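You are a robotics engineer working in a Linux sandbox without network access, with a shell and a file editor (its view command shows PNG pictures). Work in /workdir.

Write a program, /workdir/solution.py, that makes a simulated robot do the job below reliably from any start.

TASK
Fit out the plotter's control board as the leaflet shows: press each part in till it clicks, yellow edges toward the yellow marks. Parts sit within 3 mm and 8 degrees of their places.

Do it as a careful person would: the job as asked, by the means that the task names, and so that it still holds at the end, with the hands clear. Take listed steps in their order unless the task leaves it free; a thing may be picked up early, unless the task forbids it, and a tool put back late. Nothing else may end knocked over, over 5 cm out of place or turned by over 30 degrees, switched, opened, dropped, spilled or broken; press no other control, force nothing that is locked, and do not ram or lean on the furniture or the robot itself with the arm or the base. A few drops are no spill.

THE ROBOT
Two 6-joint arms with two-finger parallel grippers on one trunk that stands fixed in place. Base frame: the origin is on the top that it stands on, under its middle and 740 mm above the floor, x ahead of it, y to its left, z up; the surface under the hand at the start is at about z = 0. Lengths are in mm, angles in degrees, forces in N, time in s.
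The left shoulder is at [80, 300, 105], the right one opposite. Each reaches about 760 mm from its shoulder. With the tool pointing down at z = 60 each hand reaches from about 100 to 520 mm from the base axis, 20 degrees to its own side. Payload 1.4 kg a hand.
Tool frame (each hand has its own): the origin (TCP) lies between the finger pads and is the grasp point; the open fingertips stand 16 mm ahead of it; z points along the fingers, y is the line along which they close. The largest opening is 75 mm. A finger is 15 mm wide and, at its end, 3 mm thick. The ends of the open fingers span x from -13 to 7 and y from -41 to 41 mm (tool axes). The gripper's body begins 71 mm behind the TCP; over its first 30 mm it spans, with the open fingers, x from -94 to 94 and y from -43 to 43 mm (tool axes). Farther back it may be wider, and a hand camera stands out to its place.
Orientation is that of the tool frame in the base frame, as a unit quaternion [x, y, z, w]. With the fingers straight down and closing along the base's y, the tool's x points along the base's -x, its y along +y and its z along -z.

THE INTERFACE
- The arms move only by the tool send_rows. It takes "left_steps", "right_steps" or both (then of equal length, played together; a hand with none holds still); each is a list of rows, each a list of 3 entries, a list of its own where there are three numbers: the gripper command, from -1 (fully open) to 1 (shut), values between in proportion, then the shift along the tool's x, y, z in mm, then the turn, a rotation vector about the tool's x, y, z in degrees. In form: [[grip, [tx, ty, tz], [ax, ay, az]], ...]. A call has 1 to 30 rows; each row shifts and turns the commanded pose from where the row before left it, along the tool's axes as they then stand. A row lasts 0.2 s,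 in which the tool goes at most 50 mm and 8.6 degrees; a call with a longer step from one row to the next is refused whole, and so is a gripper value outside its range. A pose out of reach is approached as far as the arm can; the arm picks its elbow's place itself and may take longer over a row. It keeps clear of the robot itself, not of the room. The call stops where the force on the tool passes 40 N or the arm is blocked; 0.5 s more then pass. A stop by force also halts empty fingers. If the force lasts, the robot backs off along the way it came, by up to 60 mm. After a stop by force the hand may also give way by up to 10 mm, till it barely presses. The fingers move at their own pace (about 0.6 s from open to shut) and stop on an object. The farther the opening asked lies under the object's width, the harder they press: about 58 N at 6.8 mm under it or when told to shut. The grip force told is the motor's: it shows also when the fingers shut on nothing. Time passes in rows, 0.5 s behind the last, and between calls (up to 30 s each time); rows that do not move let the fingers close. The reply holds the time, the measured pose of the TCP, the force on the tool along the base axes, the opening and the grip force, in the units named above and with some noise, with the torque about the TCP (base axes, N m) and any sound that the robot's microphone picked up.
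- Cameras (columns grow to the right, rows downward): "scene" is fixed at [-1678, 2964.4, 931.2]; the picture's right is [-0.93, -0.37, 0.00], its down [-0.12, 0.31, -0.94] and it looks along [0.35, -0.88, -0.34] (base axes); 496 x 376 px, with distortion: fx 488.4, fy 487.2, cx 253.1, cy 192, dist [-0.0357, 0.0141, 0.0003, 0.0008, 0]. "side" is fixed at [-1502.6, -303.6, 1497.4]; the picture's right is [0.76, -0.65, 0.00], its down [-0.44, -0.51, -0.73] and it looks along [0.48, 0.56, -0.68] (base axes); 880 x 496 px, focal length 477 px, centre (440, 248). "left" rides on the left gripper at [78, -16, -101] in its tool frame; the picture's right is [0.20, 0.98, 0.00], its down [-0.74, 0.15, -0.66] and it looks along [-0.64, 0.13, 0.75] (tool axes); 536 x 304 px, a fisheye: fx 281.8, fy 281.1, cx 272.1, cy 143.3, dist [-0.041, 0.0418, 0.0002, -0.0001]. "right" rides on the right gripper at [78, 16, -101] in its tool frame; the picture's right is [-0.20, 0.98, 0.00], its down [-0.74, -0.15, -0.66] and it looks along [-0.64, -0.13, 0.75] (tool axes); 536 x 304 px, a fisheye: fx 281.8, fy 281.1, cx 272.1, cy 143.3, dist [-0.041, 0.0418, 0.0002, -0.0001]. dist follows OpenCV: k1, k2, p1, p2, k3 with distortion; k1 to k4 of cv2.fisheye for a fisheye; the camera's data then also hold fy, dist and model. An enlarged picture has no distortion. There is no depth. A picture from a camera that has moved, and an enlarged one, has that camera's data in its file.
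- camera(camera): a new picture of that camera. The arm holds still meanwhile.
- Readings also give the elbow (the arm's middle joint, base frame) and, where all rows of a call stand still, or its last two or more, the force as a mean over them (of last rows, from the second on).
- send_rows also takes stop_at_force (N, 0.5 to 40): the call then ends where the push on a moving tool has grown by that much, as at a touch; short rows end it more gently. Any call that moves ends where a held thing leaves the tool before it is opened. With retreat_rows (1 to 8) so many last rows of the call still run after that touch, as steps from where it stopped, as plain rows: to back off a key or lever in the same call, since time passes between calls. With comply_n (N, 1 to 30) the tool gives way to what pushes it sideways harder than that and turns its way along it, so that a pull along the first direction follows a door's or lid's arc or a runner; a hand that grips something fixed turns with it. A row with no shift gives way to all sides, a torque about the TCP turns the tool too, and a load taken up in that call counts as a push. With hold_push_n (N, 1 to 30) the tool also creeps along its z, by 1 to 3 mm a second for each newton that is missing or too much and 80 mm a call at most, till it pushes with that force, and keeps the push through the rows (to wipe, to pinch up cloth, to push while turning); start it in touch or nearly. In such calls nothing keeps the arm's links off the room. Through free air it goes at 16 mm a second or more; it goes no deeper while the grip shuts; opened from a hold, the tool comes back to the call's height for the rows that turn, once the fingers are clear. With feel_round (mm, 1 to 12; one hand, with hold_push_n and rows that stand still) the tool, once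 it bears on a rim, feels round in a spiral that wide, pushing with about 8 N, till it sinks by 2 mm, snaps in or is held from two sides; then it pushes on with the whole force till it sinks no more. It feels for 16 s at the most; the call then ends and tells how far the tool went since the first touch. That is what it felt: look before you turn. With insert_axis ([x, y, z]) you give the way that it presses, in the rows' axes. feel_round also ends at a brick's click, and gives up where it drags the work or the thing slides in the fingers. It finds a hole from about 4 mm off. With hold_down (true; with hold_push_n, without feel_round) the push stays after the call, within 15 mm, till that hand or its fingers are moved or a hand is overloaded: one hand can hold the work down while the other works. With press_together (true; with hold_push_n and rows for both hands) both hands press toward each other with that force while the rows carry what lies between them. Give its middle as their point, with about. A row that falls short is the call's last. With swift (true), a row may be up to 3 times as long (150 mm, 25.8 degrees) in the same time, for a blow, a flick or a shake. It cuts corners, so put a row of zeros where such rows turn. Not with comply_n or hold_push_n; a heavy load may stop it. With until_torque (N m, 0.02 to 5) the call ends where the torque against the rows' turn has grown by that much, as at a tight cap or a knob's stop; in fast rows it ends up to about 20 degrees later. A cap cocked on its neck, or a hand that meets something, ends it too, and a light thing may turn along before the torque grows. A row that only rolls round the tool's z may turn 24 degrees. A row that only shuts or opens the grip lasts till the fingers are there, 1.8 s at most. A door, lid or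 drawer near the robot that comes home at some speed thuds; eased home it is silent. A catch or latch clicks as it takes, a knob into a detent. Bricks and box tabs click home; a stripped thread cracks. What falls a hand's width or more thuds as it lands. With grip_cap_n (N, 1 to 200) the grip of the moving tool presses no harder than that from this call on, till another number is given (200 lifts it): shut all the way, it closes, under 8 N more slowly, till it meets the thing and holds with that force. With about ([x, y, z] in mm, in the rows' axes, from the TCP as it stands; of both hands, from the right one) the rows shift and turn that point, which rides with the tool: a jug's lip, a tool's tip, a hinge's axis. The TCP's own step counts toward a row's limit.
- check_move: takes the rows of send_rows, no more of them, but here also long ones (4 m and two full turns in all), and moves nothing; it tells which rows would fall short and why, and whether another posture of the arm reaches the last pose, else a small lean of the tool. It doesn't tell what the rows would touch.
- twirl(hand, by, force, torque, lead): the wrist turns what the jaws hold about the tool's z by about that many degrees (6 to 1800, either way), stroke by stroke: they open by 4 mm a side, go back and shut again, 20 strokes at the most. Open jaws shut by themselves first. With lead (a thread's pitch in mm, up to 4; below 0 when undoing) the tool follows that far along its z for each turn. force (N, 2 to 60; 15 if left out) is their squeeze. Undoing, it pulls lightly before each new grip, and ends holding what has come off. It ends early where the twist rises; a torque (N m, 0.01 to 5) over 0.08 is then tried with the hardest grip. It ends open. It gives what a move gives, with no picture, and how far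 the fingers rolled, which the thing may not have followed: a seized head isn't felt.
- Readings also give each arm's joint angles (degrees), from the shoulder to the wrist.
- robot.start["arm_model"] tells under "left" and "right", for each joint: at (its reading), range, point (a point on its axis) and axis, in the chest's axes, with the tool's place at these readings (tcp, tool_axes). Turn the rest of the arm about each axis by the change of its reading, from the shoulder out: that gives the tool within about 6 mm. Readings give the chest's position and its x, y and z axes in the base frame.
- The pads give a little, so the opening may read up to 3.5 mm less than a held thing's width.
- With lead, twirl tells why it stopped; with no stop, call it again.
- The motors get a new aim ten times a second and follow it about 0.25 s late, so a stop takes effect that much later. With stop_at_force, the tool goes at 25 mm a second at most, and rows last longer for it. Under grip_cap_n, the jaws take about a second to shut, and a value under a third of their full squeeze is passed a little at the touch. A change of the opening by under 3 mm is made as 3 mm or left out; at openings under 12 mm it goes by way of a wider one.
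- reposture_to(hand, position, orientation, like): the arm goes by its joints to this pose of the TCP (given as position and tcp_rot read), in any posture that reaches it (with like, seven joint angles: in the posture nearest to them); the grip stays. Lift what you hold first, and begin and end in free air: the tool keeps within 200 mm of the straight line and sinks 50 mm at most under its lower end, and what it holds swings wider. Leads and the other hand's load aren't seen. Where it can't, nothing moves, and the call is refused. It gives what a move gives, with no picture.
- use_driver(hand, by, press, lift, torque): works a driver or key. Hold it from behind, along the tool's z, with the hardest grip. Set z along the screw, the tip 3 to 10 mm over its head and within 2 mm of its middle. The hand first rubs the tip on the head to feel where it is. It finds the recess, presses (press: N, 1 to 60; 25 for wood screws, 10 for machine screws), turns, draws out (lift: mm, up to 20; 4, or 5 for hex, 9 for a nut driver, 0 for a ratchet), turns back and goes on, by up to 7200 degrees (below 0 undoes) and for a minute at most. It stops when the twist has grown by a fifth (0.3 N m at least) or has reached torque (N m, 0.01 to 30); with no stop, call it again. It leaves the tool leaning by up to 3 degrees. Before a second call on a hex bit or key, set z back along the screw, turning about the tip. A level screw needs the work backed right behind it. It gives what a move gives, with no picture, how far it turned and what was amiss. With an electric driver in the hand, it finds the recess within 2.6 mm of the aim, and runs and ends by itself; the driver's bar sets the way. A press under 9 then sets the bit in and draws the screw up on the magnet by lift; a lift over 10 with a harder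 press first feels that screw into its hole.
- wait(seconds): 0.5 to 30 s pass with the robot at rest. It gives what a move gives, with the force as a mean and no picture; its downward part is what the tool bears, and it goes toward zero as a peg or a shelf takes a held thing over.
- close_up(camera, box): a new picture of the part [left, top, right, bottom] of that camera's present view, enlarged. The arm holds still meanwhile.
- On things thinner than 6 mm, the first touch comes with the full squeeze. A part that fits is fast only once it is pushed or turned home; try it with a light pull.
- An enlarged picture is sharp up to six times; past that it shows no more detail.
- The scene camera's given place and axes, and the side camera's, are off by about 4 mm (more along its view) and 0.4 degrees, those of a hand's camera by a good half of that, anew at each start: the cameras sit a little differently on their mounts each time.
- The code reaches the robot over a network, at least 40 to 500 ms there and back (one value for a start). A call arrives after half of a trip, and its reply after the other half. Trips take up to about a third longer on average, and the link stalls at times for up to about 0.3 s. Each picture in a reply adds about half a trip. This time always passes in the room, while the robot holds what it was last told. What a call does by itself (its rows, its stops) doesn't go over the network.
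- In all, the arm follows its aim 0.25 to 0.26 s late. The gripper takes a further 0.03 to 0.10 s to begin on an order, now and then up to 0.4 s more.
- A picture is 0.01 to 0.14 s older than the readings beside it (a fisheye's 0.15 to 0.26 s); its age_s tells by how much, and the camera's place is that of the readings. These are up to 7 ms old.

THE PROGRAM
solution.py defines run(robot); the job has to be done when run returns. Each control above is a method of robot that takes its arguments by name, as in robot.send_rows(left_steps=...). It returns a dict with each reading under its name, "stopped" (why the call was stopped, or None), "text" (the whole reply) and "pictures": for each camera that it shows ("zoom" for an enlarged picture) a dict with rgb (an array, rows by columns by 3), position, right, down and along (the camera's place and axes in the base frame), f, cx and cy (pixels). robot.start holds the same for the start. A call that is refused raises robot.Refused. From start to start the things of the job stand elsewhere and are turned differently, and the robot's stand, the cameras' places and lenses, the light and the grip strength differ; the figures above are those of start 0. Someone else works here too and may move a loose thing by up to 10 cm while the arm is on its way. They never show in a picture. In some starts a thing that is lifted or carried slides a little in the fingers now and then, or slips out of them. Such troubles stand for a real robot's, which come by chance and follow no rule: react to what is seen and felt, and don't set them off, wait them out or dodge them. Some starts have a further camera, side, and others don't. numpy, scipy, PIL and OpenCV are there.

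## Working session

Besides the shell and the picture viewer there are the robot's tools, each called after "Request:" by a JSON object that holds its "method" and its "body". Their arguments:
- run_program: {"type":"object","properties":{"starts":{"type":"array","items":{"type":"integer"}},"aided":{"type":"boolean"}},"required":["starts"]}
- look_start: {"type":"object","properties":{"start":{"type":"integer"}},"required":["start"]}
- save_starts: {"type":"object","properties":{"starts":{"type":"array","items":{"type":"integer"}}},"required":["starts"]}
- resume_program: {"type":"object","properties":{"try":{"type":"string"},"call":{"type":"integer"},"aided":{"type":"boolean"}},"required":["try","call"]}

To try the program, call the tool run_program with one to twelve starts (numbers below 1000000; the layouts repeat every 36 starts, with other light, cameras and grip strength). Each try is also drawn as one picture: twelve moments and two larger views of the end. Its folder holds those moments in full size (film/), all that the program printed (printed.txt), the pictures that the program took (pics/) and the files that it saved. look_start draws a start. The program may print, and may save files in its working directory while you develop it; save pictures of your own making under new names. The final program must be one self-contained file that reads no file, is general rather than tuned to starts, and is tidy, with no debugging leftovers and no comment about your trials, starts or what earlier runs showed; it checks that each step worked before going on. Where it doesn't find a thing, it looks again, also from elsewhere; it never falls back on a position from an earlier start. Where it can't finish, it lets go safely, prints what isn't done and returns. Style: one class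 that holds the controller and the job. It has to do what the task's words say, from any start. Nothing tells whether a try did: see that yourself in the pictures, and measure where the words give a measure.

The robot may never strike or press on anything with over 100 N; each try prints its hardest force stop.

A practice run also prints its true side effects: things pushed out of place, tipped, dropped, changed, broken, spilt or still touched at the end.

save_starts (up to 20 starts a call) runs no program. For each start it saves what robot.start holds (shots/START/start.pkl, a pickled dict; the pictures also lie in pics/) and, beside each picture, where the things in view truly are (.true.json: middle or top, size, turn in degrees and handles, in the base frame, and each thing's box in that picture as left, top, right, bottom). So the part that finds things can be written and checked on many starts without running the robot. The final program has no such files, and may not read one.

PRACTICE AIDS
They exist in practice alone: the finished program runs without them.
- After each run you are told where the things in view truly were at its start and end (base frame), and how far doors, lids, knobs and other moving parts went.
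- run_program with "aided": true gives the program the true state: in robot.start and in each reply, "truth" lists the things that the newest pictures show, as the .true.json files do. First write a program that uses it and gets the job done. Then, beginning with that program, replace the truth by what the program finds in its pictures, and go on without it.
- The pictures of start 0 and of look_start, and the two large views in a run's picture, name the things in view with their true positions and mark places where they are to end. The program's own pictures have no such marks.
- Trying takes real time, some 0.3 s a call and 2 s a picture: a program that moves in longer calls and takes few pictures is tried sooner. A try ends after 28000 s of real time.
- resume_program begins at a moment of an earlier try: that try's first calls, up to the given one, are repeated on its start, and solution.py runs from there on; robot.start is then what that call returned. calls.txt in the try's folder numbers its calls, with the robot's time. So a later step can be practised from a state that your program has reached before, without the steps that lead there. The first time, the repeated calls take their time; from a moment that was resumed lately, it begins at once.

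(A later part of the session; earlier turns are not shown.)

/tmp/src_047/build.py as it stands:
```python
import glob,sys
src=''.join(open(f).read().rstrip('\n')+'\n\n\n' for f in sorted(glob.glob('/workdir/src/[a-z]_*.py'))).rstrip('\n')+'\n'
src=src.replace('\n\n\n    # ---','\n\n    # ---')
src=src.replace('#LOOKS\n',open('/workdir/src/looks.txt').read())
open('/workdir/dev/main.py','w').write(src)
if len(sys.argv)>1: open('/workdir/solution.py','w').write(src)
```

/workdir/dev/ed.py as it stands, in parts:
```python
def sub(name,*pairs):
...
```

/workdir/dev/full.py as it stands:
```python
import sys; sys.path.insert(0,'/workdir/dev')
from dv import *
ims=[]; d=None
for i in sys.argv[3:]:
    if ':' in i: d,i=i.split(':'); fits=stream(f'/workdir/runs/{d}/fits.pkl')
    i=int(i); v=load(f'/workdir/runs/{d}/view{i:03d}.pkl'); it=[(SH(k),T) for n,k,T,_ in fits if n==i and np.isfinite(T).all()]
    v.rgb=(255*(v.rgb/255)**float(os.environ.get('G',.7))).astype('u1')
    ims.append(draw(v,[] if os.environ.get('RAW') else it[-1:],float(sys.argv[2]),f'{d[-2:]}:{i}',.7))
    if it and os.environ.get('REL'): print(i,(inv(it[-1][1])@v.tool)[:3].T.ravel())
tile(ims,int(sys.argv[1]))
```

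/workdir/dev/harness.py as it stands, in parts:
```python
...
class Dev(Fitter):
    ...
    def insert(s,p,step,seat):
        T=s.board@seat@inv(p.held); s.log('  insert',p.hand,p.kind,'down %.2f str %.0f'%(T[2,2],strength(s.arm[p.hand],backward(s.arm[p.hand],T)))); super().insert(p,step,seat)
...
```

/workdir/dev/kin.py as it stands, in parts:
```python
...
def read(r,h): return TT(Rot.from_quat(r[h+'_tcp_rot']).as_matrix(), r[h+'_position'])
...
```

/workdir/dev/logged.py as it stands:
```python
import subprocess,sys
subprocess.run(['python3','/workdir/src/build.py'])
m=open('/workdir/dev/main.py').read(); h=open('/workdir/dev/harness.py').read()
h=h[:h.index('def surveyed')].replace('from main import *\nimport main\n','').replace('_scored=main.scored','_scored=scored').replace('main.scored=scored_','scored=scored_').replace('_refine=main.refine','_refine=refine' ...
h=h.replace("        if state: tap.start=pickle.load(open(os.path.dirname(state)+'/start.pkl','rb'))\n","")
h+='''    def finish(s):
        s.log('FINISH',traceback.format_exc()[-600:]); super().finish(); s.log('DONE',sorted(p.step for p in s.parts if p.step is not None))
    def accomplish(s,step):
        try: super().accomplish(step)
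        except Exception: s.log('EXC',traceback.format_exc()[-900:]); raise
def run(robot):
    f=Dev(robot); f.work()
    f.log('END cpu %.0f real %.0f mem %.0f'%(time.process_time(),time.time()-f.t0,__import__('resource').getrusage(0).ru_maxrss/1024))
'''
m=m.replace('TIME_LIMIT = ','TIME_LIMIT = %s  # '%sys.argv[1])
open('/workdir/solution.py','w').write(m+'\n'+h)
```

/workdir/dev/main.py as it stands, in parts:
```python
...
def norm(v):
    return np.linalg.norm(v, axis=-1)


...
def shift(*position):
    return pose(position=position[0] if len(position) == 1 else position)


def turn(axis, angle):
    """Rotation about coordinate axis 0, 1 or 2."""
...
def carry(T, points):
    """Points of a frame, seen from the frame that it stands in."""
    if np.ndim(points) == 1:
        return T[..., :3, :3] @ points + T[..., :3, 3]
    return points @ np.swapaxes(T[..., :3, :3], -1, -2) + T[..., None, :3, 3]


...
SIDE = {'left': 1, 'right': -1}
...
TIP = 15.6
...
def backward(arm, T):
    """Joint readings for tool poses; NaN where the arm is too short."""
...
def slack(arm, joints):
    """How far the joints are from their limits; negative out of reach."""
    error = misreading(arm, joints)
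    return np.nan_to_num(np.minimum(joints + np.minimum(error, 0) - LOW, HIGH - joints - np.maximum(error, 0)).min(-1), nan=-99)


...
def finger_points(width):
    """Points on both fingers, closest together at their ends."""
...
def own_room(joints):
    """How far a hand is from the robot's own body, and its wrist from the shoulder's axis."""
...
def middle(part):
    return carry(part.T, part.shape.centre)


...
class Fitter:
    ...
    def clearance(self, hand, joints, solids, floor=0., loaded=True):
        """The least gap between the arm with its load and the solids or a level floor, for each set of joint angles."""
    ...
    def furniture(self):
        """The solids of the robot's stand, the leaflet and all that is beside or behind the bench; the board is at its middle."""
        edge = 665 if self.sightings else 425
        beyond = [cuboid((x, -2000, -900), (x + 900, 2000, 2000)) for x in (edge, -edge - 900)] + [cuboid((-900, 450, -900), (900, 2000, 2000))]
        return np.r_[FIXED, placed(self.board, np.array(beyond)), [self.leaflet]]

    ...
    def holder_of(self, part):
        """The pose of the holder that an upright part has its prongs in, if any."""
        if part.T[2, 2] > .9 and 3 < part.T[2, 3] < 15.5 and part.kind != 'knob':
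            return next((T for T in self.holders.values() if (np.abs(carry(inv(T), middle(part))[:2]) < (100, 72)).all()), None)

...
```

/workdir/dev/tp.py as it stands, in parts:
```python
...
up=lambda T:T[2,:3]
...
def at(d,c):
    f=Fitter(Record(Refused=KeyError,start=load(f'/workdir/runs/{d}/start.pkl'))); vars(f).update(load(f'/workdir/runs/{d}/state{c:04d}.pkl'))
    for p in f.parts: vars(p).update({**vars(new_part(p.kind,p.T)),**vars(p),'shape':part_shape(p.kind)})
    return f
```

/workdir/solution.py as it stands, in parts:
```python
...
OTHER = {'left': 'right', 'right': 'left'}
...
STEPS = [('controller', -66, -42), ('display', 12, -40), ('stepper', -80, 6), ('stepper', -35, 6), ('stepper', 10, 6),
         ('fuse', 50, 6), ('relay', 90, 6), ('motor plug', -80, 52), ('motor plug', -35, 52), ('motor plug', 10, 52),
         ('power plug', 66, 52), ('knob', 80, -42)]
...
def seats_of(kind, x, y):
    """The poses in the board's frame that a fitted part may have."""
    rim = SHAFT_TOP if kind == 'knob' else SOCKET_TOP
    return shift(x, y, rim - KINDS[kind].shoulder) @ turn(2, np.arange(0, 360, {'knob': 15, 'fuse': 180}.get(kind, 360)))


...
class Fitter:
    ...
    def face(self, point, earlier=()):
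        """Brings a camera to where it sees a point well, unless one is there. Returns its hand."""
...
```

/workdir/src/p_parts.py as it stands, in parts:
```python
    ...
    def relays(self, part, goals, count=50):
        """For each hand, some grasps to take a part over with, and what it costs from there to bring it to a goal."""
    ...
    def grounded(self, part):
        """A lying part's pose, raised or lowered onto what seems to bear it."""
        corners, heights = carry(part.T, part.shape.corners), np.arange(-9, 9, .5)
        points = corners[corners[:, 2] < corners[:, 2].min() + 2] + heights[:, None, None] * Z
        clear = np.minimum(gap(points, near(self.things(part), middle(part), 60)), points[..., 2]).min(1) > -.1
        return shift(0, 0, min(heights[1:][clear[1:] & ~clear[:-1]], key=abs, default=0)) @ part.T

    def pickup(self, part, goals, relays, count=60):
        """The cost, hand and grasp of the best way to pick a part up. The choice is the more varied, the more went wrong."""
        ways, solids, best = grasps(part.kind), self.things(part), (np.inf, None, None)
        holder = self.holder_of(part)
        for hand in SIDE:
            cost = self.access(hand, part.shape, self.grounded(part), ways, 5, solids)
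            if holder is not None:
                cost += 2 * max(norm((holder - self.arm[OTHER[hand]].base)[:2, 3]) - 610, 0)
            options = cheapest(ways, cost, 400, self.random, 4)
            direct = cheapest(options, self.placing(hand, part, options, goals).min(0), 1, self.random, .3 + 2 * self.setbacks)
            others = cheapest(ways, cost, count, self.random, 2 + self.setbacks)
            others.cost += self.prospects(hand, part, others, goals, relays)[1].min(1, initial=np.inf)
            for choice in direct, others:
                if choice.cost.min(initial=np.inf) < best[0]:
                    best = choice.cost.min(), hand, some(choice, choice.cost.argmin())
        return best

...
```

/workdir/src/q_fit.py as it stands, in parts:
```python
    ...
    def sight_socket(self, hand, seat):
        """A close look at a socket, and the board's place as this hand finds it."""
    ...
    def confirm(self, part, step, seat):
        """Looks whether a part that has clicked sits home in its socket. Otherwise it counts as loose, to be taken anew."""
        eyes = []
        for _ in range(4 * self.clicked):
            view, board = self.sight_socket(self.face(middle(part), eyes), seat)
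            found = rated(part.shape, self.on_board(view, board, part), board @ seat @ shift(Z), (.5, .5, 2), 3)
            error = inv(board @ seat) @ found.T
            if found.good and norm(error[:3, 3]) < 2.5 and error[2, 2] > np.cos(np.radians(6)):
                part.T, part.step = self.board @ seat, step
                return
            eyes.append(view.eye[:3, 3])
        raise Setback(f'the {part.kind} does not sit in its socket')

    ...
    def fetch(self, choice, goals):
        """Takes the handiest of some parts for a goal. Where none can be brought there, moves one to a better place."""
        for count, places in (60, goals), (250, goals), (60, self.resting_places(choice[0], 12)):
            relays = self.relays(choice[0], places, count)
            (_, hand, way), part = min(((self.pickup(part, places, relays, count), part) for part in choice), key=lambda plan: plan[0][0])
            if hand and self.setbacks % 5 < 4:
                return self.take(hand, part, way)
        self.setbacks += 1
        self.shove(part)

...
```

```bash
cat > /tmp/r28.py <<'E'
import sys; sys.path.insert(0,'/workdir/dev')
from tp import *
f=at('047_start64',190)
p=[q for q in f.parts if q.kind=='display'][0]
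rng=np.random.default_rng(0); n=60000
hand='right'; arm=f.arm[hand]; T0=f.grounded(p)
for dx in (0,-24):
  T=shift(dx,0,0)@T0; c=carry(T,p.shape.corners); centre=carry(T,p.shape.centre)
  for ang in (90,110,130,230,250,270,'drag'):
    w=turn(2,180 if ang=='drag' else ang)[:3,0]
    pt=centre+w*(((c-centre)@w).min()-8); pt[2]=6
    if ang=='drag': pt=np.r_[centre[:2],c[:,2].max()+2]
    bearing,tilt,roll=rng.uniform((0,40,0),(360,80,360),(n,3)).T
    tools=shift(pt)@turn(2,bearing)@turn(1,180-tilt)@turn(2,roll)@shift(-1,0,-TIP)
    tools[:,2,3]=pt[2]-(tools[:,2,:3]@finger_points(0).T).min(1)
    j=backward(arm,tools); k=np.nonzero(slack(arm,j)>2)[0]; k=k[own_room(j[k])>-22]
    out=[]
    for H in (45,22):
        st=np.array([shift(s*w+h*Z)@tools[k] for s,h in ((0,0),(25,0),(50,0),(0,H),(50,H))]); jj=backward(arm,st)
        ok=slack(arm,jj).min(0)>2
        if ok.any():
            f.setbacks=7; cl=f.clearance(hand,jj[:,ok],f.furniture(),-2).min(0); o=own_room(jj[:,ok]).min(0); o[cl<2]=-99; b=o.argmax()
            out.append(f'H{H} n{ok.sum()} own {o[b]:.0f} cl {cl[b]:.0f} tilt {tilt[k][ok][b]:.0f} {jj[0,ok][b].round()}')
        else: out.append(f'H{H} none')
    print(dx,ang,len(k),' | '.join(out),flush=True)
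E
cd /workdir; time python3 /tmp/r28.py; grep -h "would meet\|keeps clear\|itself" runs/047_start64/calls.txt runs/050_start*/calls.txt | cut -c1-220 | head -5; sed -n 1,80p dev/harness.py
```

```text
0 90 1658 H45 none | H22 n325 own -99 cl -17 tilt 48 [159.  10. 143.  73.  65. -37.]
0 110 814 H45 none | H22 n127 own -99 cl -17 tilt 47 [-124.   15.  138.   79.  108.   56.]
0 130 285 H45 none | H22 n17 own -99 cl -19 tilt 51 [-122.   18.  138.   80.  109.   59.]
0 230 270 H45 none | H22 n12 own -99 cl -33 tilt 45 [152.  13. 139.  79.  99.  35.]
0 250 684 H45 none | H22 n44 own -99 cl -13 tilt 46 [135.  13. 139.  77.  76. -45.]
0 270 1454 H45 none | H22 n272 own -99 cl -21 tilt 52 [-133.   13.  146.   74.  119.   43.]
0 drag 732 H45 none | H22 n88 own -99 cl -17 tilt 42 [-129.    5.  142.   78.  112.   36.]
-24 90 3765 H45 n27 own -99 cl -19 tilt 42 [-122.   13.  136.   74.  114.   30.] | H22 n974 own -12 cl 3 tilt 43 [168.  15. 134.  77.  74.  -0.]
-24 110 2741 H45 n9 own -99 cl -28 tilt 41 [-115.    7.  140.   74.  115.   39.] | H22 n609 own -99 cl -17 tilt 47 [162.   8. 141.  75.  63. -52.]
-24 130 1946 H45 none | H22 n399 own -99 cl -20 tilt 54 [133.  13. 146.  73.  61. -46.]
-24 230 1743 H45 n9 own -99 cl -21 tilt 42 [-134.    3.  147.   72.  116.   30.] | H22 n460 own -99 cl -19 tilt 41 [156.  13. 137.  77.  98.  41.]
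-24 250 2627 H45 n6 own -99 cl -20 tilt 42 [-131.   -3.  150.   71.  121.   35.] | H22 n785 own -9 cl 4 tilt 44 [155.  18. 131.  80.  84. -19.]
-24 270 3474 H45 n27 own -99 cl -30 tilt 44 [118.   6. 142.  73.  63. -43.] | H22 n1014 own -7 cl 5 tilt 42 [158.  19. 129.  80.  88.  -5.]
-24 drag 2416 H45 none | H22 n530 own -11 cl 3 tilt 42 [155.  10. 135.  79.  71. -33.]
import os,sys,pickle,time,json,traceback
os.environ['OMP_NUM_THREADS']='1'
from main import *
import main
cv2.setNumThreads(1)
np.set_printoptions(suppress=True,precision=1,linewidth=200)
NAMES={'controller module':'controller','display module':'display','stepper driver module':'stepper','purple fuse':'fuse','relay':'relay','motor plug':'motor plug','power plug':'power plug','menu knob':'knob'}
class Tap:
    def __init__(s,robot,dev): s.robot=robot; s.dev=dev; s.start=robot.start; s.Refused=robot.Refused; s.calls=0; s.f=open('moves.pkl','wb')
    def __getattr__(s,name):
        def call(**k):
            s.calls+=1
            try: r=getattr(s.robot,name)(**k)
            except s.Refused as e: s.dev.log('  REFUSED',name,str(e)[:150]); raise
            for t in r.get('truth') or []: s.dev.see(t)
            s.dev.last_truth=r.get('truth') or s.dev.last_truth
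            if name=='check_move':
                if 'would meet' in r['text']: s.dev.log('  check:',r['text'][:150])
            elif name not in('camera','close_up'):
                pickle.dump((s.calls,name,k,{a:b for a,b in r.items() if a not in('pictures',)},{h:c.copy() for h,c in s.dev.command.items()}),s.f); s.f.flush()
                odd=[l for l in r['text'].split('\n') if not l.startswith(('time','left_','right_','chest','stops so far','left joints allow','right joints allow'))]
                if odd: s.dev.log('  >>',' | '.join(odd)[:200].replace('; the commanded pose is now the measured one',''))
            return r
        return call
def bare(v):
    return v and Record(**{**vars(v),'cache':{}})
def up(T): return T[2,:3]
_scored=main.scored; LAST=[]
def scored_(shape,view,found):
    r=_scored(shape,view,found); LAST.append(r); del LAST[:-60]; return r
main.scored=scored_
_refine=main.refine; RLAST=[]
def refine_(*a,**k):
    r=_refine(*a,**k); RLAST.append(r); del RLAST[:-5]; return r
main.refine=refine_
def sc(r): return 'fit %.2f col %.2f yel %.0f sh %.2f n%d'%(r.fit,r.colour,r.yellow,r.share,r.count)
class TimeUp(Exception): pass
class GiveUp(Exception): pass
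class Dev(Fitter):
    def see(s,t):
        s.known=[u for u in s.known if not(u['name']==t['name'] and norm(np.subtract(u['centre'],t['centre']))<4)]+[t]
    n=0; tag=''; last_truth=[]; stop_at=None
    def __init__(s,robot,state=None):
        s.logf=open('log.txt','w'); s.t0=time.time(); s.truth={}; s.fitsf=open('fits.pkl','wb')
        now=robot.start
        tap=Tap(robot,s)
        if state: tap.start=pickle.load(open(os.path.dirname(state)+'/start.pkl','rb'))
        s.known=list(tap.start.get('truth') or []); super().__init__(tap)
        pickle.dump({k:v for k,v in tap.start.items()},open('start.pkl','wb'))
        if state:
            s.load(state); tap.calls=s.calls_
            if 'left_position' in now: s.readings=now
    def log(s,*a):
        print(f"[{s.readings['time']:.0f} c{s.robot.calls} v{s.n-1}]",*a,file=s.logf,flush=True)
    def picture(s,hand,target=None,radius=0.):
        v=super().picture(hand,target,radius); v.n=s.n; v.tag=s.tag; v.target=target; v.mount=s.mount[hand].copy(); v.call=s.robot.calls; v.truth=s.last_truth
        w=bare(v); w.rgb=cv2.imencode('.jpg',v.rgb,[1,97])[1]; w.blockers=v.blockers
        pickle.dump(w,open(f'view{s.n:03d}.pkl','wb')); s.n+=1
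        return v
    def fitted(s,kind,T,**k): pickle.dump((s.n-1,kind,T.copy(),k),s.fitsf); s.fitsf.flush()
    def near_truth(s,kind,c,fresh=False):
        t=[t for t in (s.last_truth if fresh else s.known) if NAMES.get(t['name'])==kind]
        if not t: return '-'
        t=min(t,key=lambda t:norm(t['centre']-c)); return f"d{(c-t['centre']).round().astype(int)} tilt {t.get('tilt')} yaw {t.get('yaw')}"
    def pp(s,p): return f"{p.kind} {middle(p).round().astype(int)} up{up(p.T)} low {lowest(p.shape,p.T):.1f} y{p.yellow:.1f} | {s.near_truth(p.kind,middle(p))}"
    def calibrate(s):
        s.tag='calib'; super().calibrate(); s.log('calibrated',s.board[:2,3],len(s.sightings)); s.save('calib.pkl')
    def overlook(s,w,e):
        s.tag='over'; v=super().overlook(w,e); s.log('overlook',v[0].hand,v[0].eye[:3,3].round()); return v
    def examine(s,point,kinds,earlier):
        s.tag='exam'; p,e=super().examine(point,kinds,earlier)
        if p: s.fitted(p.kind,p.T)
        s.log('examine',point.round(),kinds,'best %.2f'%max(r.score for r in LAST[-8*len(kinds):]),s.pp(p) if p else 'NONE '+s.near_truth(kinds[0],point)); return p,e
    def study(s,p):
        s.tag='study'; super().study(p); s.fitted(p.kind,p.T); s.log('  study','ok' if p.sure else 'FAILED',s.pp(p))
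    def search(s,*a,**k):
        s.log('search',a); super().search(*a,**k); s.log('searched; missing',dict(s.missing()),'holders',list(s.holders))
    def track(s,hand,p,*a):
        s.tag='track'; T=p.T
        try: super().track(hand,p,*a)
real	0m4.712s
user	0m4.004s
sys	0m0.690s
```

```bash
cd /workdir; sed -e "s/hand='right'/hand='left'/; s/n=60000/n=300000/; s/(0,40,0),(360,80,360)/(0,20,0),(360,80,360)/; s/k=k\[own_room(j\[k\])>-22\]/k=k[:1500]/; s/o\[cl<2\]=-99; b=o.argmax()/b=cl.argmax()/; s/for dx in (0,-24)/for dx in (-24,)/" /tmp/r28.py > /tmp/r28l.py; time python3 /tmp/r28l.py
```

```text
-24 90 1500 H45 n1360 own 31 cl -17 tilt 79 [114.  67.  62. -18. 143. -88.] | H22 n1437 own 16 cl -14 tilt 73 [ 114.   64.   57.    3.  145. -107.]
-24 110 1500 H45 n1328 own 21 cl -18 tilt 77 [113.  67.  59. -10. 144. -85.] | H22 n1403 own 9 cl -17 tilt 75 [ 113.   66.   56.   -1.  147. -102.]
-24 130 1500 H45 n1338 own 11 cl -18 tilt 78 [113.  67.  58.  -8. 149. -91.] | H22 n1411 own 8 cl -18 tilt 78 [113.  67.  58.  -8. 149. -91.]
-24 230 1500 H45 n983 own 16 cl -17 tilt 76 [115.  57.  74.  -6. 151. -90.] | H22 n1025 own 15 cl -17 tilt 76 [115.  57.  74.  -6. 151. -90.]
-24 250 1500 H45 n921 own 15 cl -17 tilt 75 [115.  56.  80. -15. 146. -56.] | H22 n971 own 29 cl -15 tilt 73 [115.  54.  82. -13. 145. -78.]
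-24 270 1500 H45 n966 own 14 cl -15 tilt 65 [ 117.   54.   70.   21.  146. -100.] | H22 n1021 own 14 cl -15 tilt 65 [ 117.   54.   70.   21.  146. -100.]
-24 drag 1500 H45 n1204 own 22 cl -10 tilt 77 [ 116.   61.   62.    0.  153. -102.] | H22 n1284 own 22 cl -7 tilt 77 [ 116.   61.   62.    0.  153. -102.]
real	0m8.147s
user	0m6.138s
sys	0m1.999s
```

```bash
cd /workdir; cat src/p_stuck.py; awk -F'[][ ]' '$2>=3440 && $2<=4020' runs/050_start149/log.txt | grep -v "examine\|study\|STEP\|track\|overlook" | cut -c1-170 | head -70
```

```text
    # ------------------------------------------------------------ parts that are stuck

    def jammed(self, part):
        """Whether a loose part stands with its prongs through the board."""
        T = inv(self.board) @ part.T
        return T[2, 2] > .9 and T[2, 3] < -3 and way_out(part.kind, T) > -1 - 3 * (self.setbacks % 2) and part.kind != 'knob'

    def sight_jam(self, hand, part):
        """Finds a jammed part anew. Returns the board's place as this hand finds it, and the part's place on it."""
        T = inv(self.board) @ part.T
        view, board = self.sight_socket(hand, T)
        found = rated(part.shape, self.on_board(view, board, part), board @ T, 2.5, 4)
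        part.sure = found.good
        if not found.good:
            raise Setback('the part is not where it was')
        sight, depth = carry(found.T, part.shape.centre) - view.eye[:3, 3], carry(inv(board) @ found.T, prongs(part.kind))[:, 2].min()
        T = inv(board) @ shift(sight * (-.8 - depth) / sight[2]) @ found.T
        part.T = self.board @ T
        return board, shift(*T[:2, 3], 0) @ turn(2, twist(T)[2])

    def stroke_grip(self, stroke):
        """The hand, its pose in the board's frame and its opening for a stroke; None where neither hand has room."""
        rolls, brace_play, back_play = grid((0, 180), (0, 2.5), (0, 2.5)).T
        way, inset = np.sign(stroke.back - stroke.brace), 7.5 if stroke.brace < stroke.back else 2.5
        ends = np.array([stroke.brace + inset + brace_play, stroke.back - inset - back_play])
        tools = stroke.line @ shift(np.outer(ends.mean(0), Y) + (TIP + .8) * Z) @ turn(2, rolls) @ turn(0, 180) @ shift(1.5 * X)
        widths, options = np.clip(way * (ends[1] - ends[0]), 0, OPEN), []
        for hand in SIDE:
            joints = backward(self.arm[hand], np.array([shift(0, 0, rise) @ self.board @ tools for rise in (0, HOVER)]))
            reach, space = slack(self.arm[hand], joints).min(0), room(hand, shift(2.5 * Z) @ self.board @ tools, widths, self.things())
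            cost = 60 / reach - 15 * np.minimum(space, 3) + self.effort(hand, joints[1]) + (brace_play + back_play) / 2
            options += [(cost[k], hand, tools[k], widths[k]) for k in np.nonzero((reach > 2) & (space > -1.5))[0]]
        return min(options, key=lambda option: option[0])[1:] if options else None

    def next_stroke(self, part, T):
        """The best stroke that a hand has room for, with that hand's grip."""
        solids = np.r_[board_shape().solids, placed(inv(self.board), self.lying(part))]
        for stroke in first_strokes(part.kind, T, solids, self.strokes, part.misses > 6):
            self.strokes = np.r_[self.strokes, [stroke.line]]
            grip = self.stroke_grip(stroke)
            if grip:
                return stroke, *grip
        self.strokes = self.strokes[:0]
        raise Setback(f'the {part.kind} is jammed in the board')

    def ease(self, part):
        """Slides a jammed part a little toward the board's edge. It yields only slowly, to the fingers' steady force."""
        board, T = self.sight_jam(self.face(middle(part)), part)
        stroke, hand, tool, width = self.next_stroke(part, T)
        way, length = np.sign(stroke.back - stroke.brace), STROKE + 4 * (way_out(part.kind, stroke.end) < 3)
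        self.park(OTHER[hand])
        self.set_width(hand, width)
        self.travel(hand, backward(self.arm[hand], shift(0, 0, HOVER) @ board @ tool))
        self.glide(hand, shift(0, 0, 24) @ board @ tool)
        tool = self.sight_socket(hand, T)[1] @ tool
        self.glide(hand, shift(0, 0, 20) @ tool, 8, .5)
        self.glide(hand, tool, 4, .5)
        if self.tool(hand)[2, 3] > tool[2, 3] + 4:
            raise Setback('the fingers do not get down beside the part')
        joints, force = self.joints(hand), -(12 if way > 0 else 4) * Z
        aim = np.clip(abs(stroke.back - stroke.brace) - 4.5 + way * (length + 5), 0, OPEN)
        self.bear(hand, joints, .9 * force, 3)
        self.grip[hand] = float(1 - 2 * aim / OPEN)
        self.bear(hand, joints, force)
        self.wait(2)
        gaps = [self.width(hand)]
        while abs(gaps[-1] - gaps[0]) < length and abs(gaps[-1] - aim) > 2 and not self.readings['stopped']:
            if len(gaps) > 4 and abs(gaps[-1] - gaps[-5]) < .3:
                break
            self.wait(30)
            gaps.append(self.width(hand))
        self.anchor(hand)
        self.set_width(hand, max(gaps[-1] - 6 * way, 0))
        part.T, part.sure = shift(abs(gaps[-1] - gaps[0]) * (self.board @ stroke.line)[:3, 1]) @ part.T, abs(gaps[-1] - aim) > 2
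        self.lift(hand, HOVER)
        if abs(gaps[-1] - gaps[0]) < 1.5:
            part.misses += 1
            raise Setback(f'the {part.kind} does not yield')
        self.setbacks = 0

    def holder_of(self, part):
        """The pose of the holder that an upright part has its prongs in, if any."""
        if part.T[2, 2] > .9 and 3 < part.T[2, 3] < 15.5 and part.kind != 'knob':
            return next((T for T in self.holders.values() if (np.abs(carry(inv(T), middle(part))[:2]) < (100, 72)).all()), None)

    def unnest(self, part):
        """Where a part that was just grasped has its prongs in a holder, draws it out while the other hand holds that down."""
        hand, other, joints, holder = part.hand, OTHER[part.hand], self.joints(part.hand), self.holder_of(part)
        if holder is None:
            return
        self.set_width(other, 0)
        spots = self.random.uniform((-80, -52, 5), (80, 52, 5), (6000, 3))
        k, tools, postures = self.pokes(other, carry(holder, spots), 55, self.things())
        offsets = (spots[k] - carry(inv(holder), middle(part)))[:, :2]
        lever = (((88, 60) - spots[k, :2] * np.sign(offsets)) / np.abs(offsets)).min(1)
        pushes = np.minimum(strength(self.arm[other], postures), 28)
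        pulls = np.minimum(pushes * lever / (1 + lever), .7 * strength(self.arm[hand], joints)).clip(8, 18)
        best, height = np.argmax(pushes * lever / (1 + lever)), self.tool(hand)[2, 3]
        self.descend(other, tools[best], 1.5)
        self.bear(other, self.joints(other), -pushes[best] * Z, 3)
        for count in range(1, 130):
            force = min(4 * count, pulls[best])
            if force > 4 * count - 4:
                self.bear(hand, joints, force * Z, 4)
            else:
                self.wait(30)
            free = self.tool(hand)[2, 3] - height > 5 + .3 * force
            if free:
                break
        self.bear(hand, self.joints(hand) if free else joints, np.zeros(3))
        self.bear(other, postures[best], np.zeros(3))
        self.lift(other, HOVER)
        if not free:
            raise Setback(f'the {part.kind} is jammed in its holder')
[3449 c596 v98] searched; missing {} holders [0, 1]
[3449 c596 v98]   take left controller [396  73  20] up[0. 0. 1.] low 10.4 y2.5 | - w 44.5 cost 40 down -0.95
[3472 c613 v100]     clasp w 43.0/44.5 now 43.0 ov 8.5 err [ 1.3 -0.  -1.8] sag [ 0.   0.   0.  -0.   0.   0.2]
[3477 c617 v100]   SETBACK Setback('there is no room for the fingers') ['advance', 'fetch', 'take', 'take', 'unnest', 'pokes', 'pokes']
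[3482 c620 v102]   take left controller [393  71  20] up[-0. -0.  1.] low 11.1 y2.5 | - w 44.5 cost 43 down -0.97
[3500 c633 v104]     clasp w 42.7/44.5 now 42.7 ov 6.5 err [-0.3  0.2 -1. ] sag [0. 0. 0. 0. 0. 0.]
[3505 c637 v104]   SETBACK Setback('there is no room for the fingers') ['advance', 'fetch', 'take', 'take', 'unnest', 'pokes', 'pokes']
[3505 c638 v105] search (array([395.5,  72.3,  19.4]),)
[3532 c648 v109] searched; missing {} holders [0, 1]
[3532 c648 v109]   take left controller [396  72  20] up[-0.  0.  1.] low 10.7 y2.5 | - w 44.5 cost 40 down -0.96
[3557 c664 v111]     clasp w 51.7/44.5 now 51.7 ov 9.7 err [ 2.1 -0.5 -3.5] sag [0. 0. 0. 0. 0. 0.]
[3557 c664 v111]   SETBACK Setback('the fingers did not shut on the part') ['advance', 'fetch', 'take', 'take', 'clasp', 'clasp']
[3560 c667 v113]   take left controller [396  71  21] up[-0. -0.  1.] low 11.5 y2.5 | - w 44.5 cost 41 down -0.97
[3577 c680 v115]     clasp w 42.9/44.5 now 42.9 ov 9.7 err [ 1.9 -1.2 -3. ] sag [0. 0. 0. 0. 0. 0.]
[3582 c684 v115]   SETBACK Setback('there is no room for the fingers') ['advance', 'fetch', 'take', 'take', 'unnest', 'pokes', 'pokes']
[3585 c687 v117]   shove 1 controller [395  71  20] up[-0. -0.  1.] low 10.5 y2.5 | -
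[3594 c690 v117]     pokes left 462
[3594 c690 v117]     pokes right 386
[3620 c709 v119] search (array([350.1,  31.4,  19.5]),)
[3633 c717 v123] searched; missing {} holders [0, 1]
[3633 c717 v123]   take left controller [369  46  20] up[0. 0. 1.] low 9.9 y2.5 | - w 44.5 cost 39 down -0.96
[3650 c730 v125]     clasp w 42.9/44.5 now 42.9 ov 9.7 err [ 1.4 -0.6 -1.5] sag [0. 0. 0. 0. 0. 0.]
[3651 c731 v125]     pokes right 1
[3656 c734 v125]   SETBACK Setback('there is no free way for the arm') ['advance', 'fetch', 'take', 'take', 'unnest', 'descend', 'travel', 'route']
[3660 c737 v127]   take right controller [370  47  20] up[-0. -0.  1.] low 10.5 y2.5 | - w 11.9 cost 37 down -0.96
[3687 c756 v129]     clasp w 25.9/11.9 now 25.9 ov 4.7 err [1.4 0.9 4. ] sag [ 0.   0.2 -0.5  0.   0.   0. ]
[3687 c756 v129]   SETBACK Setback('the fingers did not shut on the part') ['advance', 'fetch', 'take', 'take', 'clasp', 'clasp']
[3691 c759 v131]   take left controller [370  46  19] up[-0. -0.  1.] low 9.5 y2.5 | - w 44.5 cost 47 down -0.97
[3718 c776 v133]     clasp w 42.7/44.5 now 42.7 ov 6.7 err [-1.   0.3 -2.4] sag [0. 0. 0. 0. 0. 0.]
[3723 c780 v133]   SETBACK Setback('there is no room for the fingers') ['advance', 'fetch', 'take', 'take', 'unnest', 'pokes', 'pokes']
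[3723 c781 v134] search (array([368.8,  47. ,  18.5]),)
[3747 c793 v139] searched; missing {} holders [0, 1]
[3747 c793 v139]   take left controller [369  47  20] up[-0.  0.  1.] low 10.3 y2.5 | - w 44.5 cost 40 down -0.97
[3765 c808 v141]     clasp w 42.9/44.5 now 42.9 ov 8.5 err [ 1.6 -1.4 -2.5] sag [ 0.   0.   0.1 -0.4  0.   0. ]
[3770 c812 v141]   SETBACK Setback('there is no room for the fingers') ['advance', 'fetch', 'take', 'take', 'unnest', 'pokes', 'pokes']
[3775 c816 v143]   shove 2 controller [369  47  19] up[-0.  0.  1.] low 9.6 y2.5 | -
[3786 c819 v143]     pokes left 495
[3786 c819 v143]     pokes right 470
[3823 c848 v146]   take right controller [370  47  18] up[0.1 0.  1. ] low 7.2 y2.5 | - w 18.8 cost 85 down -0.91
[3846 c862 v148]     clasp w 17.4/18.8 now 17.4 ov 10.3 err [ 0.9 -0.2  2.7] sag [-0.2  0.   0.2 -0.2  0.   0. ]
[3847 c863 v148]     pokes left 10
[3856 c870 v148]     bear [ -0.   -0.  -20.1] [ 1.8  2.3 -6.1] [2.3, -0.6, 18.5]
[3859 c872 v148]     bear [0. 0. 8.] [1.  0.3 1.2] [2.8, 2.7, -4.6]
[3860 c873 v148]     bear [0.  0.  8.7] [1.2 0.2 1.4] [-1.5, -1.1, -7.7]
[3891 c874 v148]       wait [(0.0, np.float64(12.5), 17.7), (17.4, np.float64(27.9), -4.4)]
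[3922 c875 v148]       wait [(0.0, np.float64(12.4), 18.7), (17.4, np.float64(40.2), -1.4)]
[3928 c882 v149]     inspect fit 0.75 col 0.84 yel 37 sh 0.90 n292 [ 0.   0.1 -1.   1.  -4.6 -0.5] y2.5
[3928 c882 v149]   hand_over right w 18.8 cost 72 angle 109 [ 35.   3. 131. -41.  78.  96.]
[3937 c888 v150]     inspect fit 0.77 col 0.70 yel 35 sh 0.90 n292 [ 0.2  0.1 -0.1  0.   0.  -0. ] y2.5
[3957 c906 v153]     clasp w 17.3/18.8 now 17.3 ov 13.2 err [-0.9 -0.1 -0.2] sag [ 0.   0.   0.  -0.5  0.   0. ]
[3965 c912 v154]     inspect fit 0.76 col -0.10 yel -1 sh 0.83 n231 [-0.8 -0.3 -0.5  0.3 -0.1  0.1] y2.5
[3965 c912 v154]   hand_over left w 44.5 cost 33 angle 133 [ 33.  13. 107.  45.  22.  75.]
[3970 c915 v155]     inspect fit 0.70 col -0.16 yel -1 sh 0.83 n232 [-0.1  0.   0.3  0.1 -0.1  0. ] y2.4
[3992 c933 v158]     clasp w 42.9/44.5 now 42.7 ov 7.2 err [ 0.  -0.2  0. ] sag [0.  0.  0.  0.  0.  0.1]
[3999 c939 v159]     inspect fit 0.82 col 0.23 yel 136 sh 0.95 n327 [-0.2  0.3 -0.5  0.   0.1  0.2] y2.5
[3999 c939 v159]   insert right controller down -0.97 str 35
[4005 c941 v160]     inspect fit 0.74 col 0.57 yel 136 sh 0.95 n327 [ 0.   0.   0.1  0.1 -0.3 -0. ] y2.5
[4010 c943 v160]     watch 2 d 339 el 0.58 own el 0.63 cos 0.04
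[4011 c946 v162]     fit b 0.84 0.84 p 0.78 rel [-1.1 -0.8 20.4] [ 0.8 -0.2  0.3] held [-0.2 -0.1  0.1] F [-0.7, 0.2, 0.1]
[4016 c949 v162]     land 1 astray 0.47 -0.4,-0.3 -0.9,-0.2
[4016 c951 v164]     fit b 0.83 0.81 p 0.77 rel [0.6 0.1 5.9] [-0.5  0.1 -0.2] held [ 0.1  0.1 -0.1] F [0.0, -0.5, 4.6]
[4019 c952 v164]     bear [ -0.  -0. -14.] [-0.3 -0.9 -0.7] [-0.9, 0.7, 13.5]
[4019 c953 v164]   >> heard: snap
[4020 c953 v164]     bear [ -0.  -0. -22.] [-0.3 -1.5 -5.9] [-1.0, -0.1, 17.3]
```

```bash
cd /workdir/dev; RAW=1 python3 full.py 4 0.8 050_start149:98 99 100 123 143 146 148 149; head -c 1500 ../runs/050_start149/calls.txt
```

```text
1 0.8 s send_rows
2 1.0 s close_up
3 2.3 s reposture_to
4 4.4 s send_rows
5 5.2 s send_rows
6 5.4 s close_up
7 6.7 s reposture_to
8 8.8 s send_rows
9 10.9 s send_rows
10 11.1 s camera
11 13.9 s send_rows
12 16.4 s send_rows
13 16.6 s close_up
14 17.2 s camera
15 17.4 s check_move
16 22.7 s send_rows
17 22.9 s close_up
18 23.4 s check_move
19 25.5 s send_rows
20 25.6 s close_up
21 26.2 s camera
22 26.5 s check_move
23 28.8 s send_rows
24 28.9 s close_up
25 34.8 s send_rows
26 38.3 s send_rows
27 38.5 s camera
28 44.9 s send_rows
29 45.1 s close_up
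30 45.7 s camera
31 48.3 s send_rows
32 48.4 s close_up
33 51.6 s send_rows
34 51.7 s close_up
35 52.4 s camera
36 54.5 s send_rows
37 54.7 s close_up
38 57.8 s send_rows
39 63.5 s send_rows
40 63.6 s close_up
41 67.3 s send_rows
42 67.4 s close_up
43 70.6 s send_rows
44 70.8 s close_up
45 73.5 s send_rows
46 73.7 s close_up
47 76.5 s send_rows
48 76.7 s close_up
49 78.4 s close_up
50 80.8 s close_up
51 85.4 s send_rows
52 85.5 s close_up
53 88.9 s send_rows
54 89.1 s close_up
55 92.8 s send_rows
56 93.0 s close_up
57 96.6 s send_rows
58 96.8 s close_up
59 99.5 s send_rows
60 99.7 s close_up
61 102.8 s send_rows
62 103.0 s close_up
63 105.2 s close_up
64 112.3 s send_rows
65 112.5 s close_up
66 117.2 s send_rows
67 117.3 s close_up
68 121.5 s send_rows
69 121.7 s close_up
70 125.7 s send_rows
71 125.9 s close_up
72 131.4 s send_rows
73 131.6 s close_up
74 136.7 s send_rows
75 136.9 s close_up
76 140.1 s send_rows
77 140.2 s close_up
```

View /tmp/a.png

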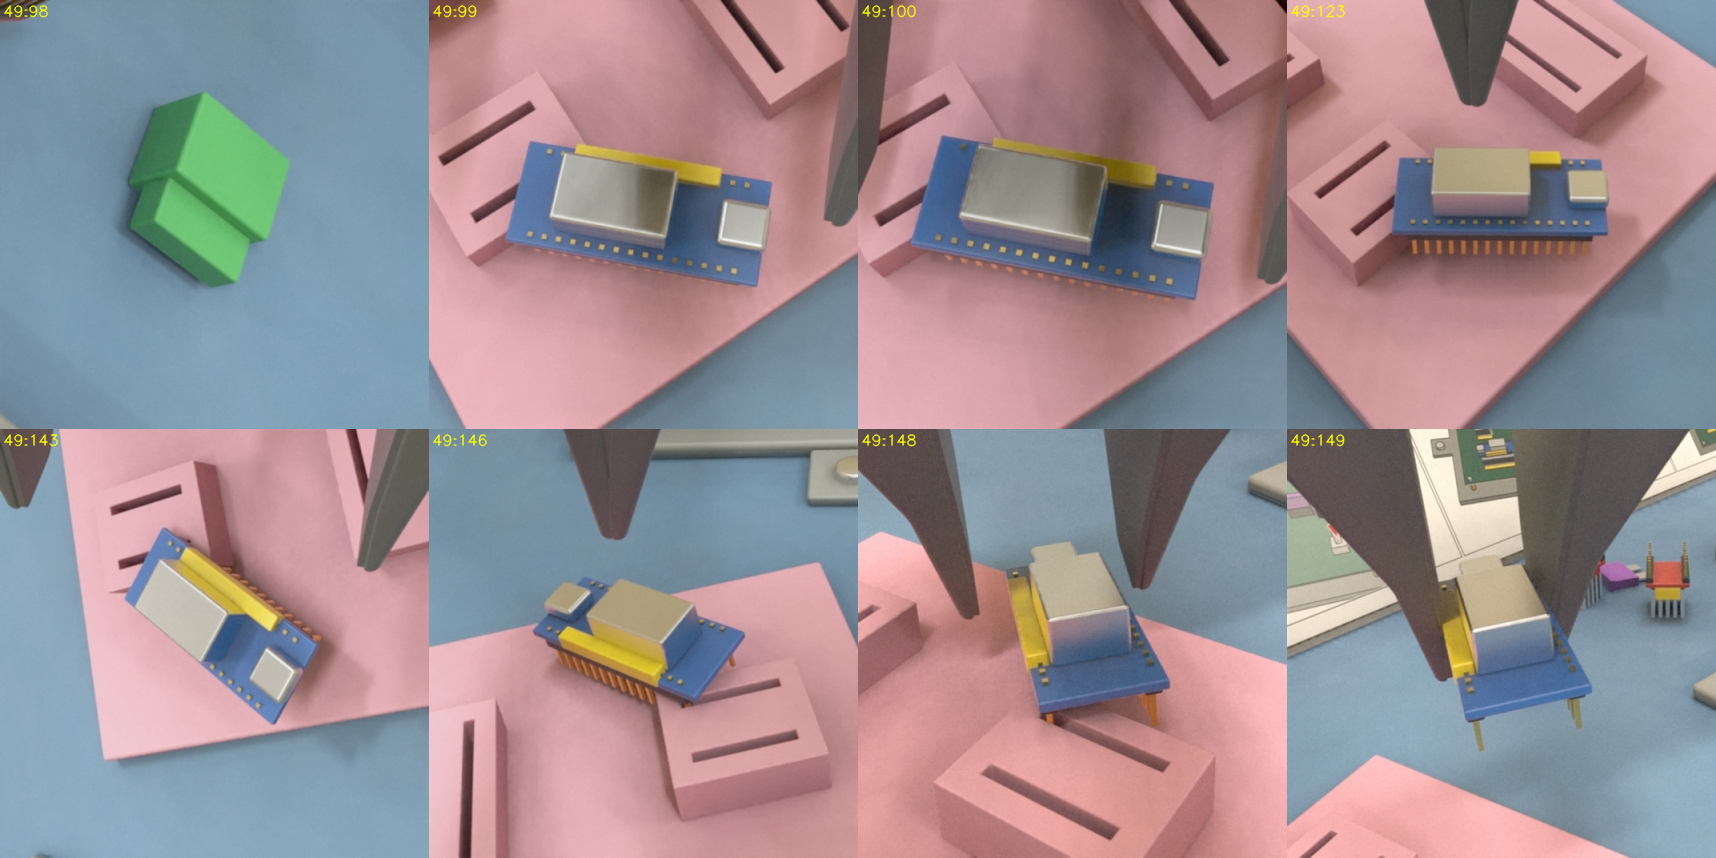

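```bash
cd /workdir; for d in runs/049_start* runs/050_start*; do awk -v d=$d '/  take /{t=$0} /clasp w/{c=1;next} c&&/pokes|unnest/{print d, substr(t,1,110), "=>", substr($0,1,70)} {c=0}' $d/log.txt | sed 's/runs\///; s/ \[[0-9]* c[0-9]* v[0-9]*\] */ /g' | cut -c1-190; done; grep -c "" /dev/null; python3 - <<'E'
import sys; sys.path.insert(0,'/workdir/dev')
from tp import *
for d in sorted(glob.glob('/workdir/runs/049_start*')+glob.glob('/workdir/runs/050_start*')):
    s=sorted(glob.glob(d+'/state*.pkl'))[0]; f=at(d.split('/')[-1],int(s[-8:-4]))
    for p in f.parts:
        h=f.holder_of(p)
        if h is not None: print(d[-12:],p.kind,middle(p).round(),h[:2,3].round(),'dy',round(h[1,3]-middle(p)[1]),[round(norm((h-f.arm[x].base)[:2,3])) for x in SIDE])
E
```

```text
049_start151 take left controller [247 218  15] up[ 0. -0.  1.] low 5.7 y2.5 | - w 11.9 cost 22 down -1.00 => pokes right 9
049_start151 take left controller [246 220  16] up[-0.  0.  1.] low 7.0 y2.5 | - w 11.9 cost 23 down -1.00 => pokes right 14
049_start155 take right controller [370 210  13] up[-0. -0.  1.] low 4.1 y2.5 | - w 18.8 cost 113 down -0. => pokes left 17
049_start156 take right controller [227 338  20] up[-0. -0.  1.] low 10.9 y2.5 | - w 18.8 cost 171 down -0 => pokes left 9
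050_start149 take left controller [396  73  20] up[0. 0. 1.] low 10.4 y2.5 | - w 44.5 cost 40 down -0.95 => SETBACK Setback('there is no room for the fingers')
050_start149 take left controller [393  71  20] up[-0. -0.  1.] low 11.1 y2.5 | - w 44.5 cost 43 down -0 => SETBACK Setback('there is no room for the fingers')
050_start149 take left controller [396  71  21] up[-0. -0.  1.] low 11.5 y2.5 | - w 44.5 cost 41 down -0 => SETBACK Setback('there is no room for the fingers')
050_start149 take left controller [369  46  20] up[0. 0. 1.] low 9.9 y2.5 | - w 44.5 cost 39 down -0.96 => pokes right 1
050_start149 take left controller [370  46  19] up[-0. -0.  1.] low 9.5 y2.5 | - w 44.5 cost 47 down -0. => SETBACK Setback('there is no room for the fingers')
050_start149 take left controller [369  47  20] up[-0.  0.  1.] low 10.3 y2.5 | - w 44.5 cost 40 down -0 => SETBACK Setback('there is no room for the fingers')
050_start149 take right controller [370  47  18] up[0.1 0.  1. ] low 7.2 y2.5 | - w 18.8 cost 85 down -0 => pokes left 10
050_start154 take right relay [ 322 -279   25] up[0. 0. 1.] low 8.8 y2.5 | - w 22.5 cost 14 down -0.97 => pokes left 5
050_start163 take left display [309 -54  15] up[ 0.  -0.1  1. ] low 5.1 y2.5 | - w 36.3 cost 23 down -0 => pokes right 7
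0
049_start151 controller [247. 218.  15.] [256. 153.] dy -65 [241, 497]
049_start155 controller [370. 210.  13.] [353. 289.] dy 79 [291, 659]
049_start156 controller [227. 338.  20.] [209. 415.] dy 77 [184, 733]
050_start149 controller [396.  73.  20.] [376. 134.] dy 60 [355, 538]
050_start154 relay [ 322. -279.   25.] [ 313. -218.] dy 62 [574, 267]
050_start163 display [309. -54.  15.] [ 314. -112.] dy -58 [483, 316]
```

```bash
cd /workdir; cp -r src /tmp/src_050; cd dev; python3 - <<'E'
from ed import sub
sub('p_parts.py',
"""                cost += 2 * max(norm((holder - self.arm[OTHER[hand]].base)[:2, 3]) - 610, 0)
""","""                cost += 2 * max(norm((holder - self.arm[OTHER[hand]].base)[:2, 3]) - 610, 0)
                cost += 2 * max(SIDE[hand] * (holder[1, 3] - middle(part)[1]), 0)
""",
'''        """The cost, hand and grasp of the best way to pick a part up. The choice is the more varied, the more went wrong."""''',
'''        """The cost, hand and grasp of the best way to pick a part up. The choice is the more varied, the more went wrong.
        A holder that the part is in has to be left open to the other hand."""''')
sub('q_fit.py',
"if hand and self.setbacks % 5 < 4:", "if hand and (self.setbacks % 5 < 4 or self.holder_of(part) is not None):",
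"""        for _ in range(4 * self.clicked):
            view, board = self.sight_socket(self.face(middle(part), eyes), seat)
""","""        for _ in range(5 * self.clicked):
            try:
                view, board = self.sight_socket(self.face(middle(part), eyes), seat)
            except Setback:
                self.setbacks += 1
                continue
""")
E
cd ..; python3 src/build.py; python3 - <<'E'
import sys; sys.path.insert(0,'/workdir/dev')
from tp import *
for d in ['050_start149','049_start151','049_start155','049_start156','050_start154','050_start163']:
    s=sorted(glob.glob('/workdir/runs/'+d+'/state*.pkl'))[0]; f=at(d,int(s[-8:-4]))
    for p in f.parts:
        if f.holder_of(p) is not None:
            st=[i for i,x in enumerate(STEPS) if x[0]==p.kind][0]; goals=f.board@seats_of(*STEPS[st])
            for sb in (0,2):
                f.setbacks=sb; c,h,w=f.pickup(p,goals,f.relays(p,goals,60),60); print(d,p.kind,sb,round(c) if h else c,h,w and round(float(w.width),1))
E
cd dev; python3 logged.py 10000; cd ..; python3 -c "
import ast;ast.parse(open('solution.py').read());print('ok')"; grep -n "^TIME_LIMIT" solution.py
```

```text
050_start149 controller 0 61 right 11.9
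050_start149 controller 2 61 right 11.9
049_start151 controller 0 22 left 11.9
049_start151 controller 2 22 left 11.9
049_start155 controller 0 112 right 18.8
049_start155 controller 2 113 right 18.8
049_start156 controller 0 172 right 18.8
049_start156 controller 2 172 right 18.8
050_start154 relay 0 14 right 22.5
050_start154 relay 2 15 right 22.5
050_start163 display 0 23 left 36.3
050_start163 display 2 23 left 36.3
ok
1310:TIME_LIMIT = 10000  # 12500.
```

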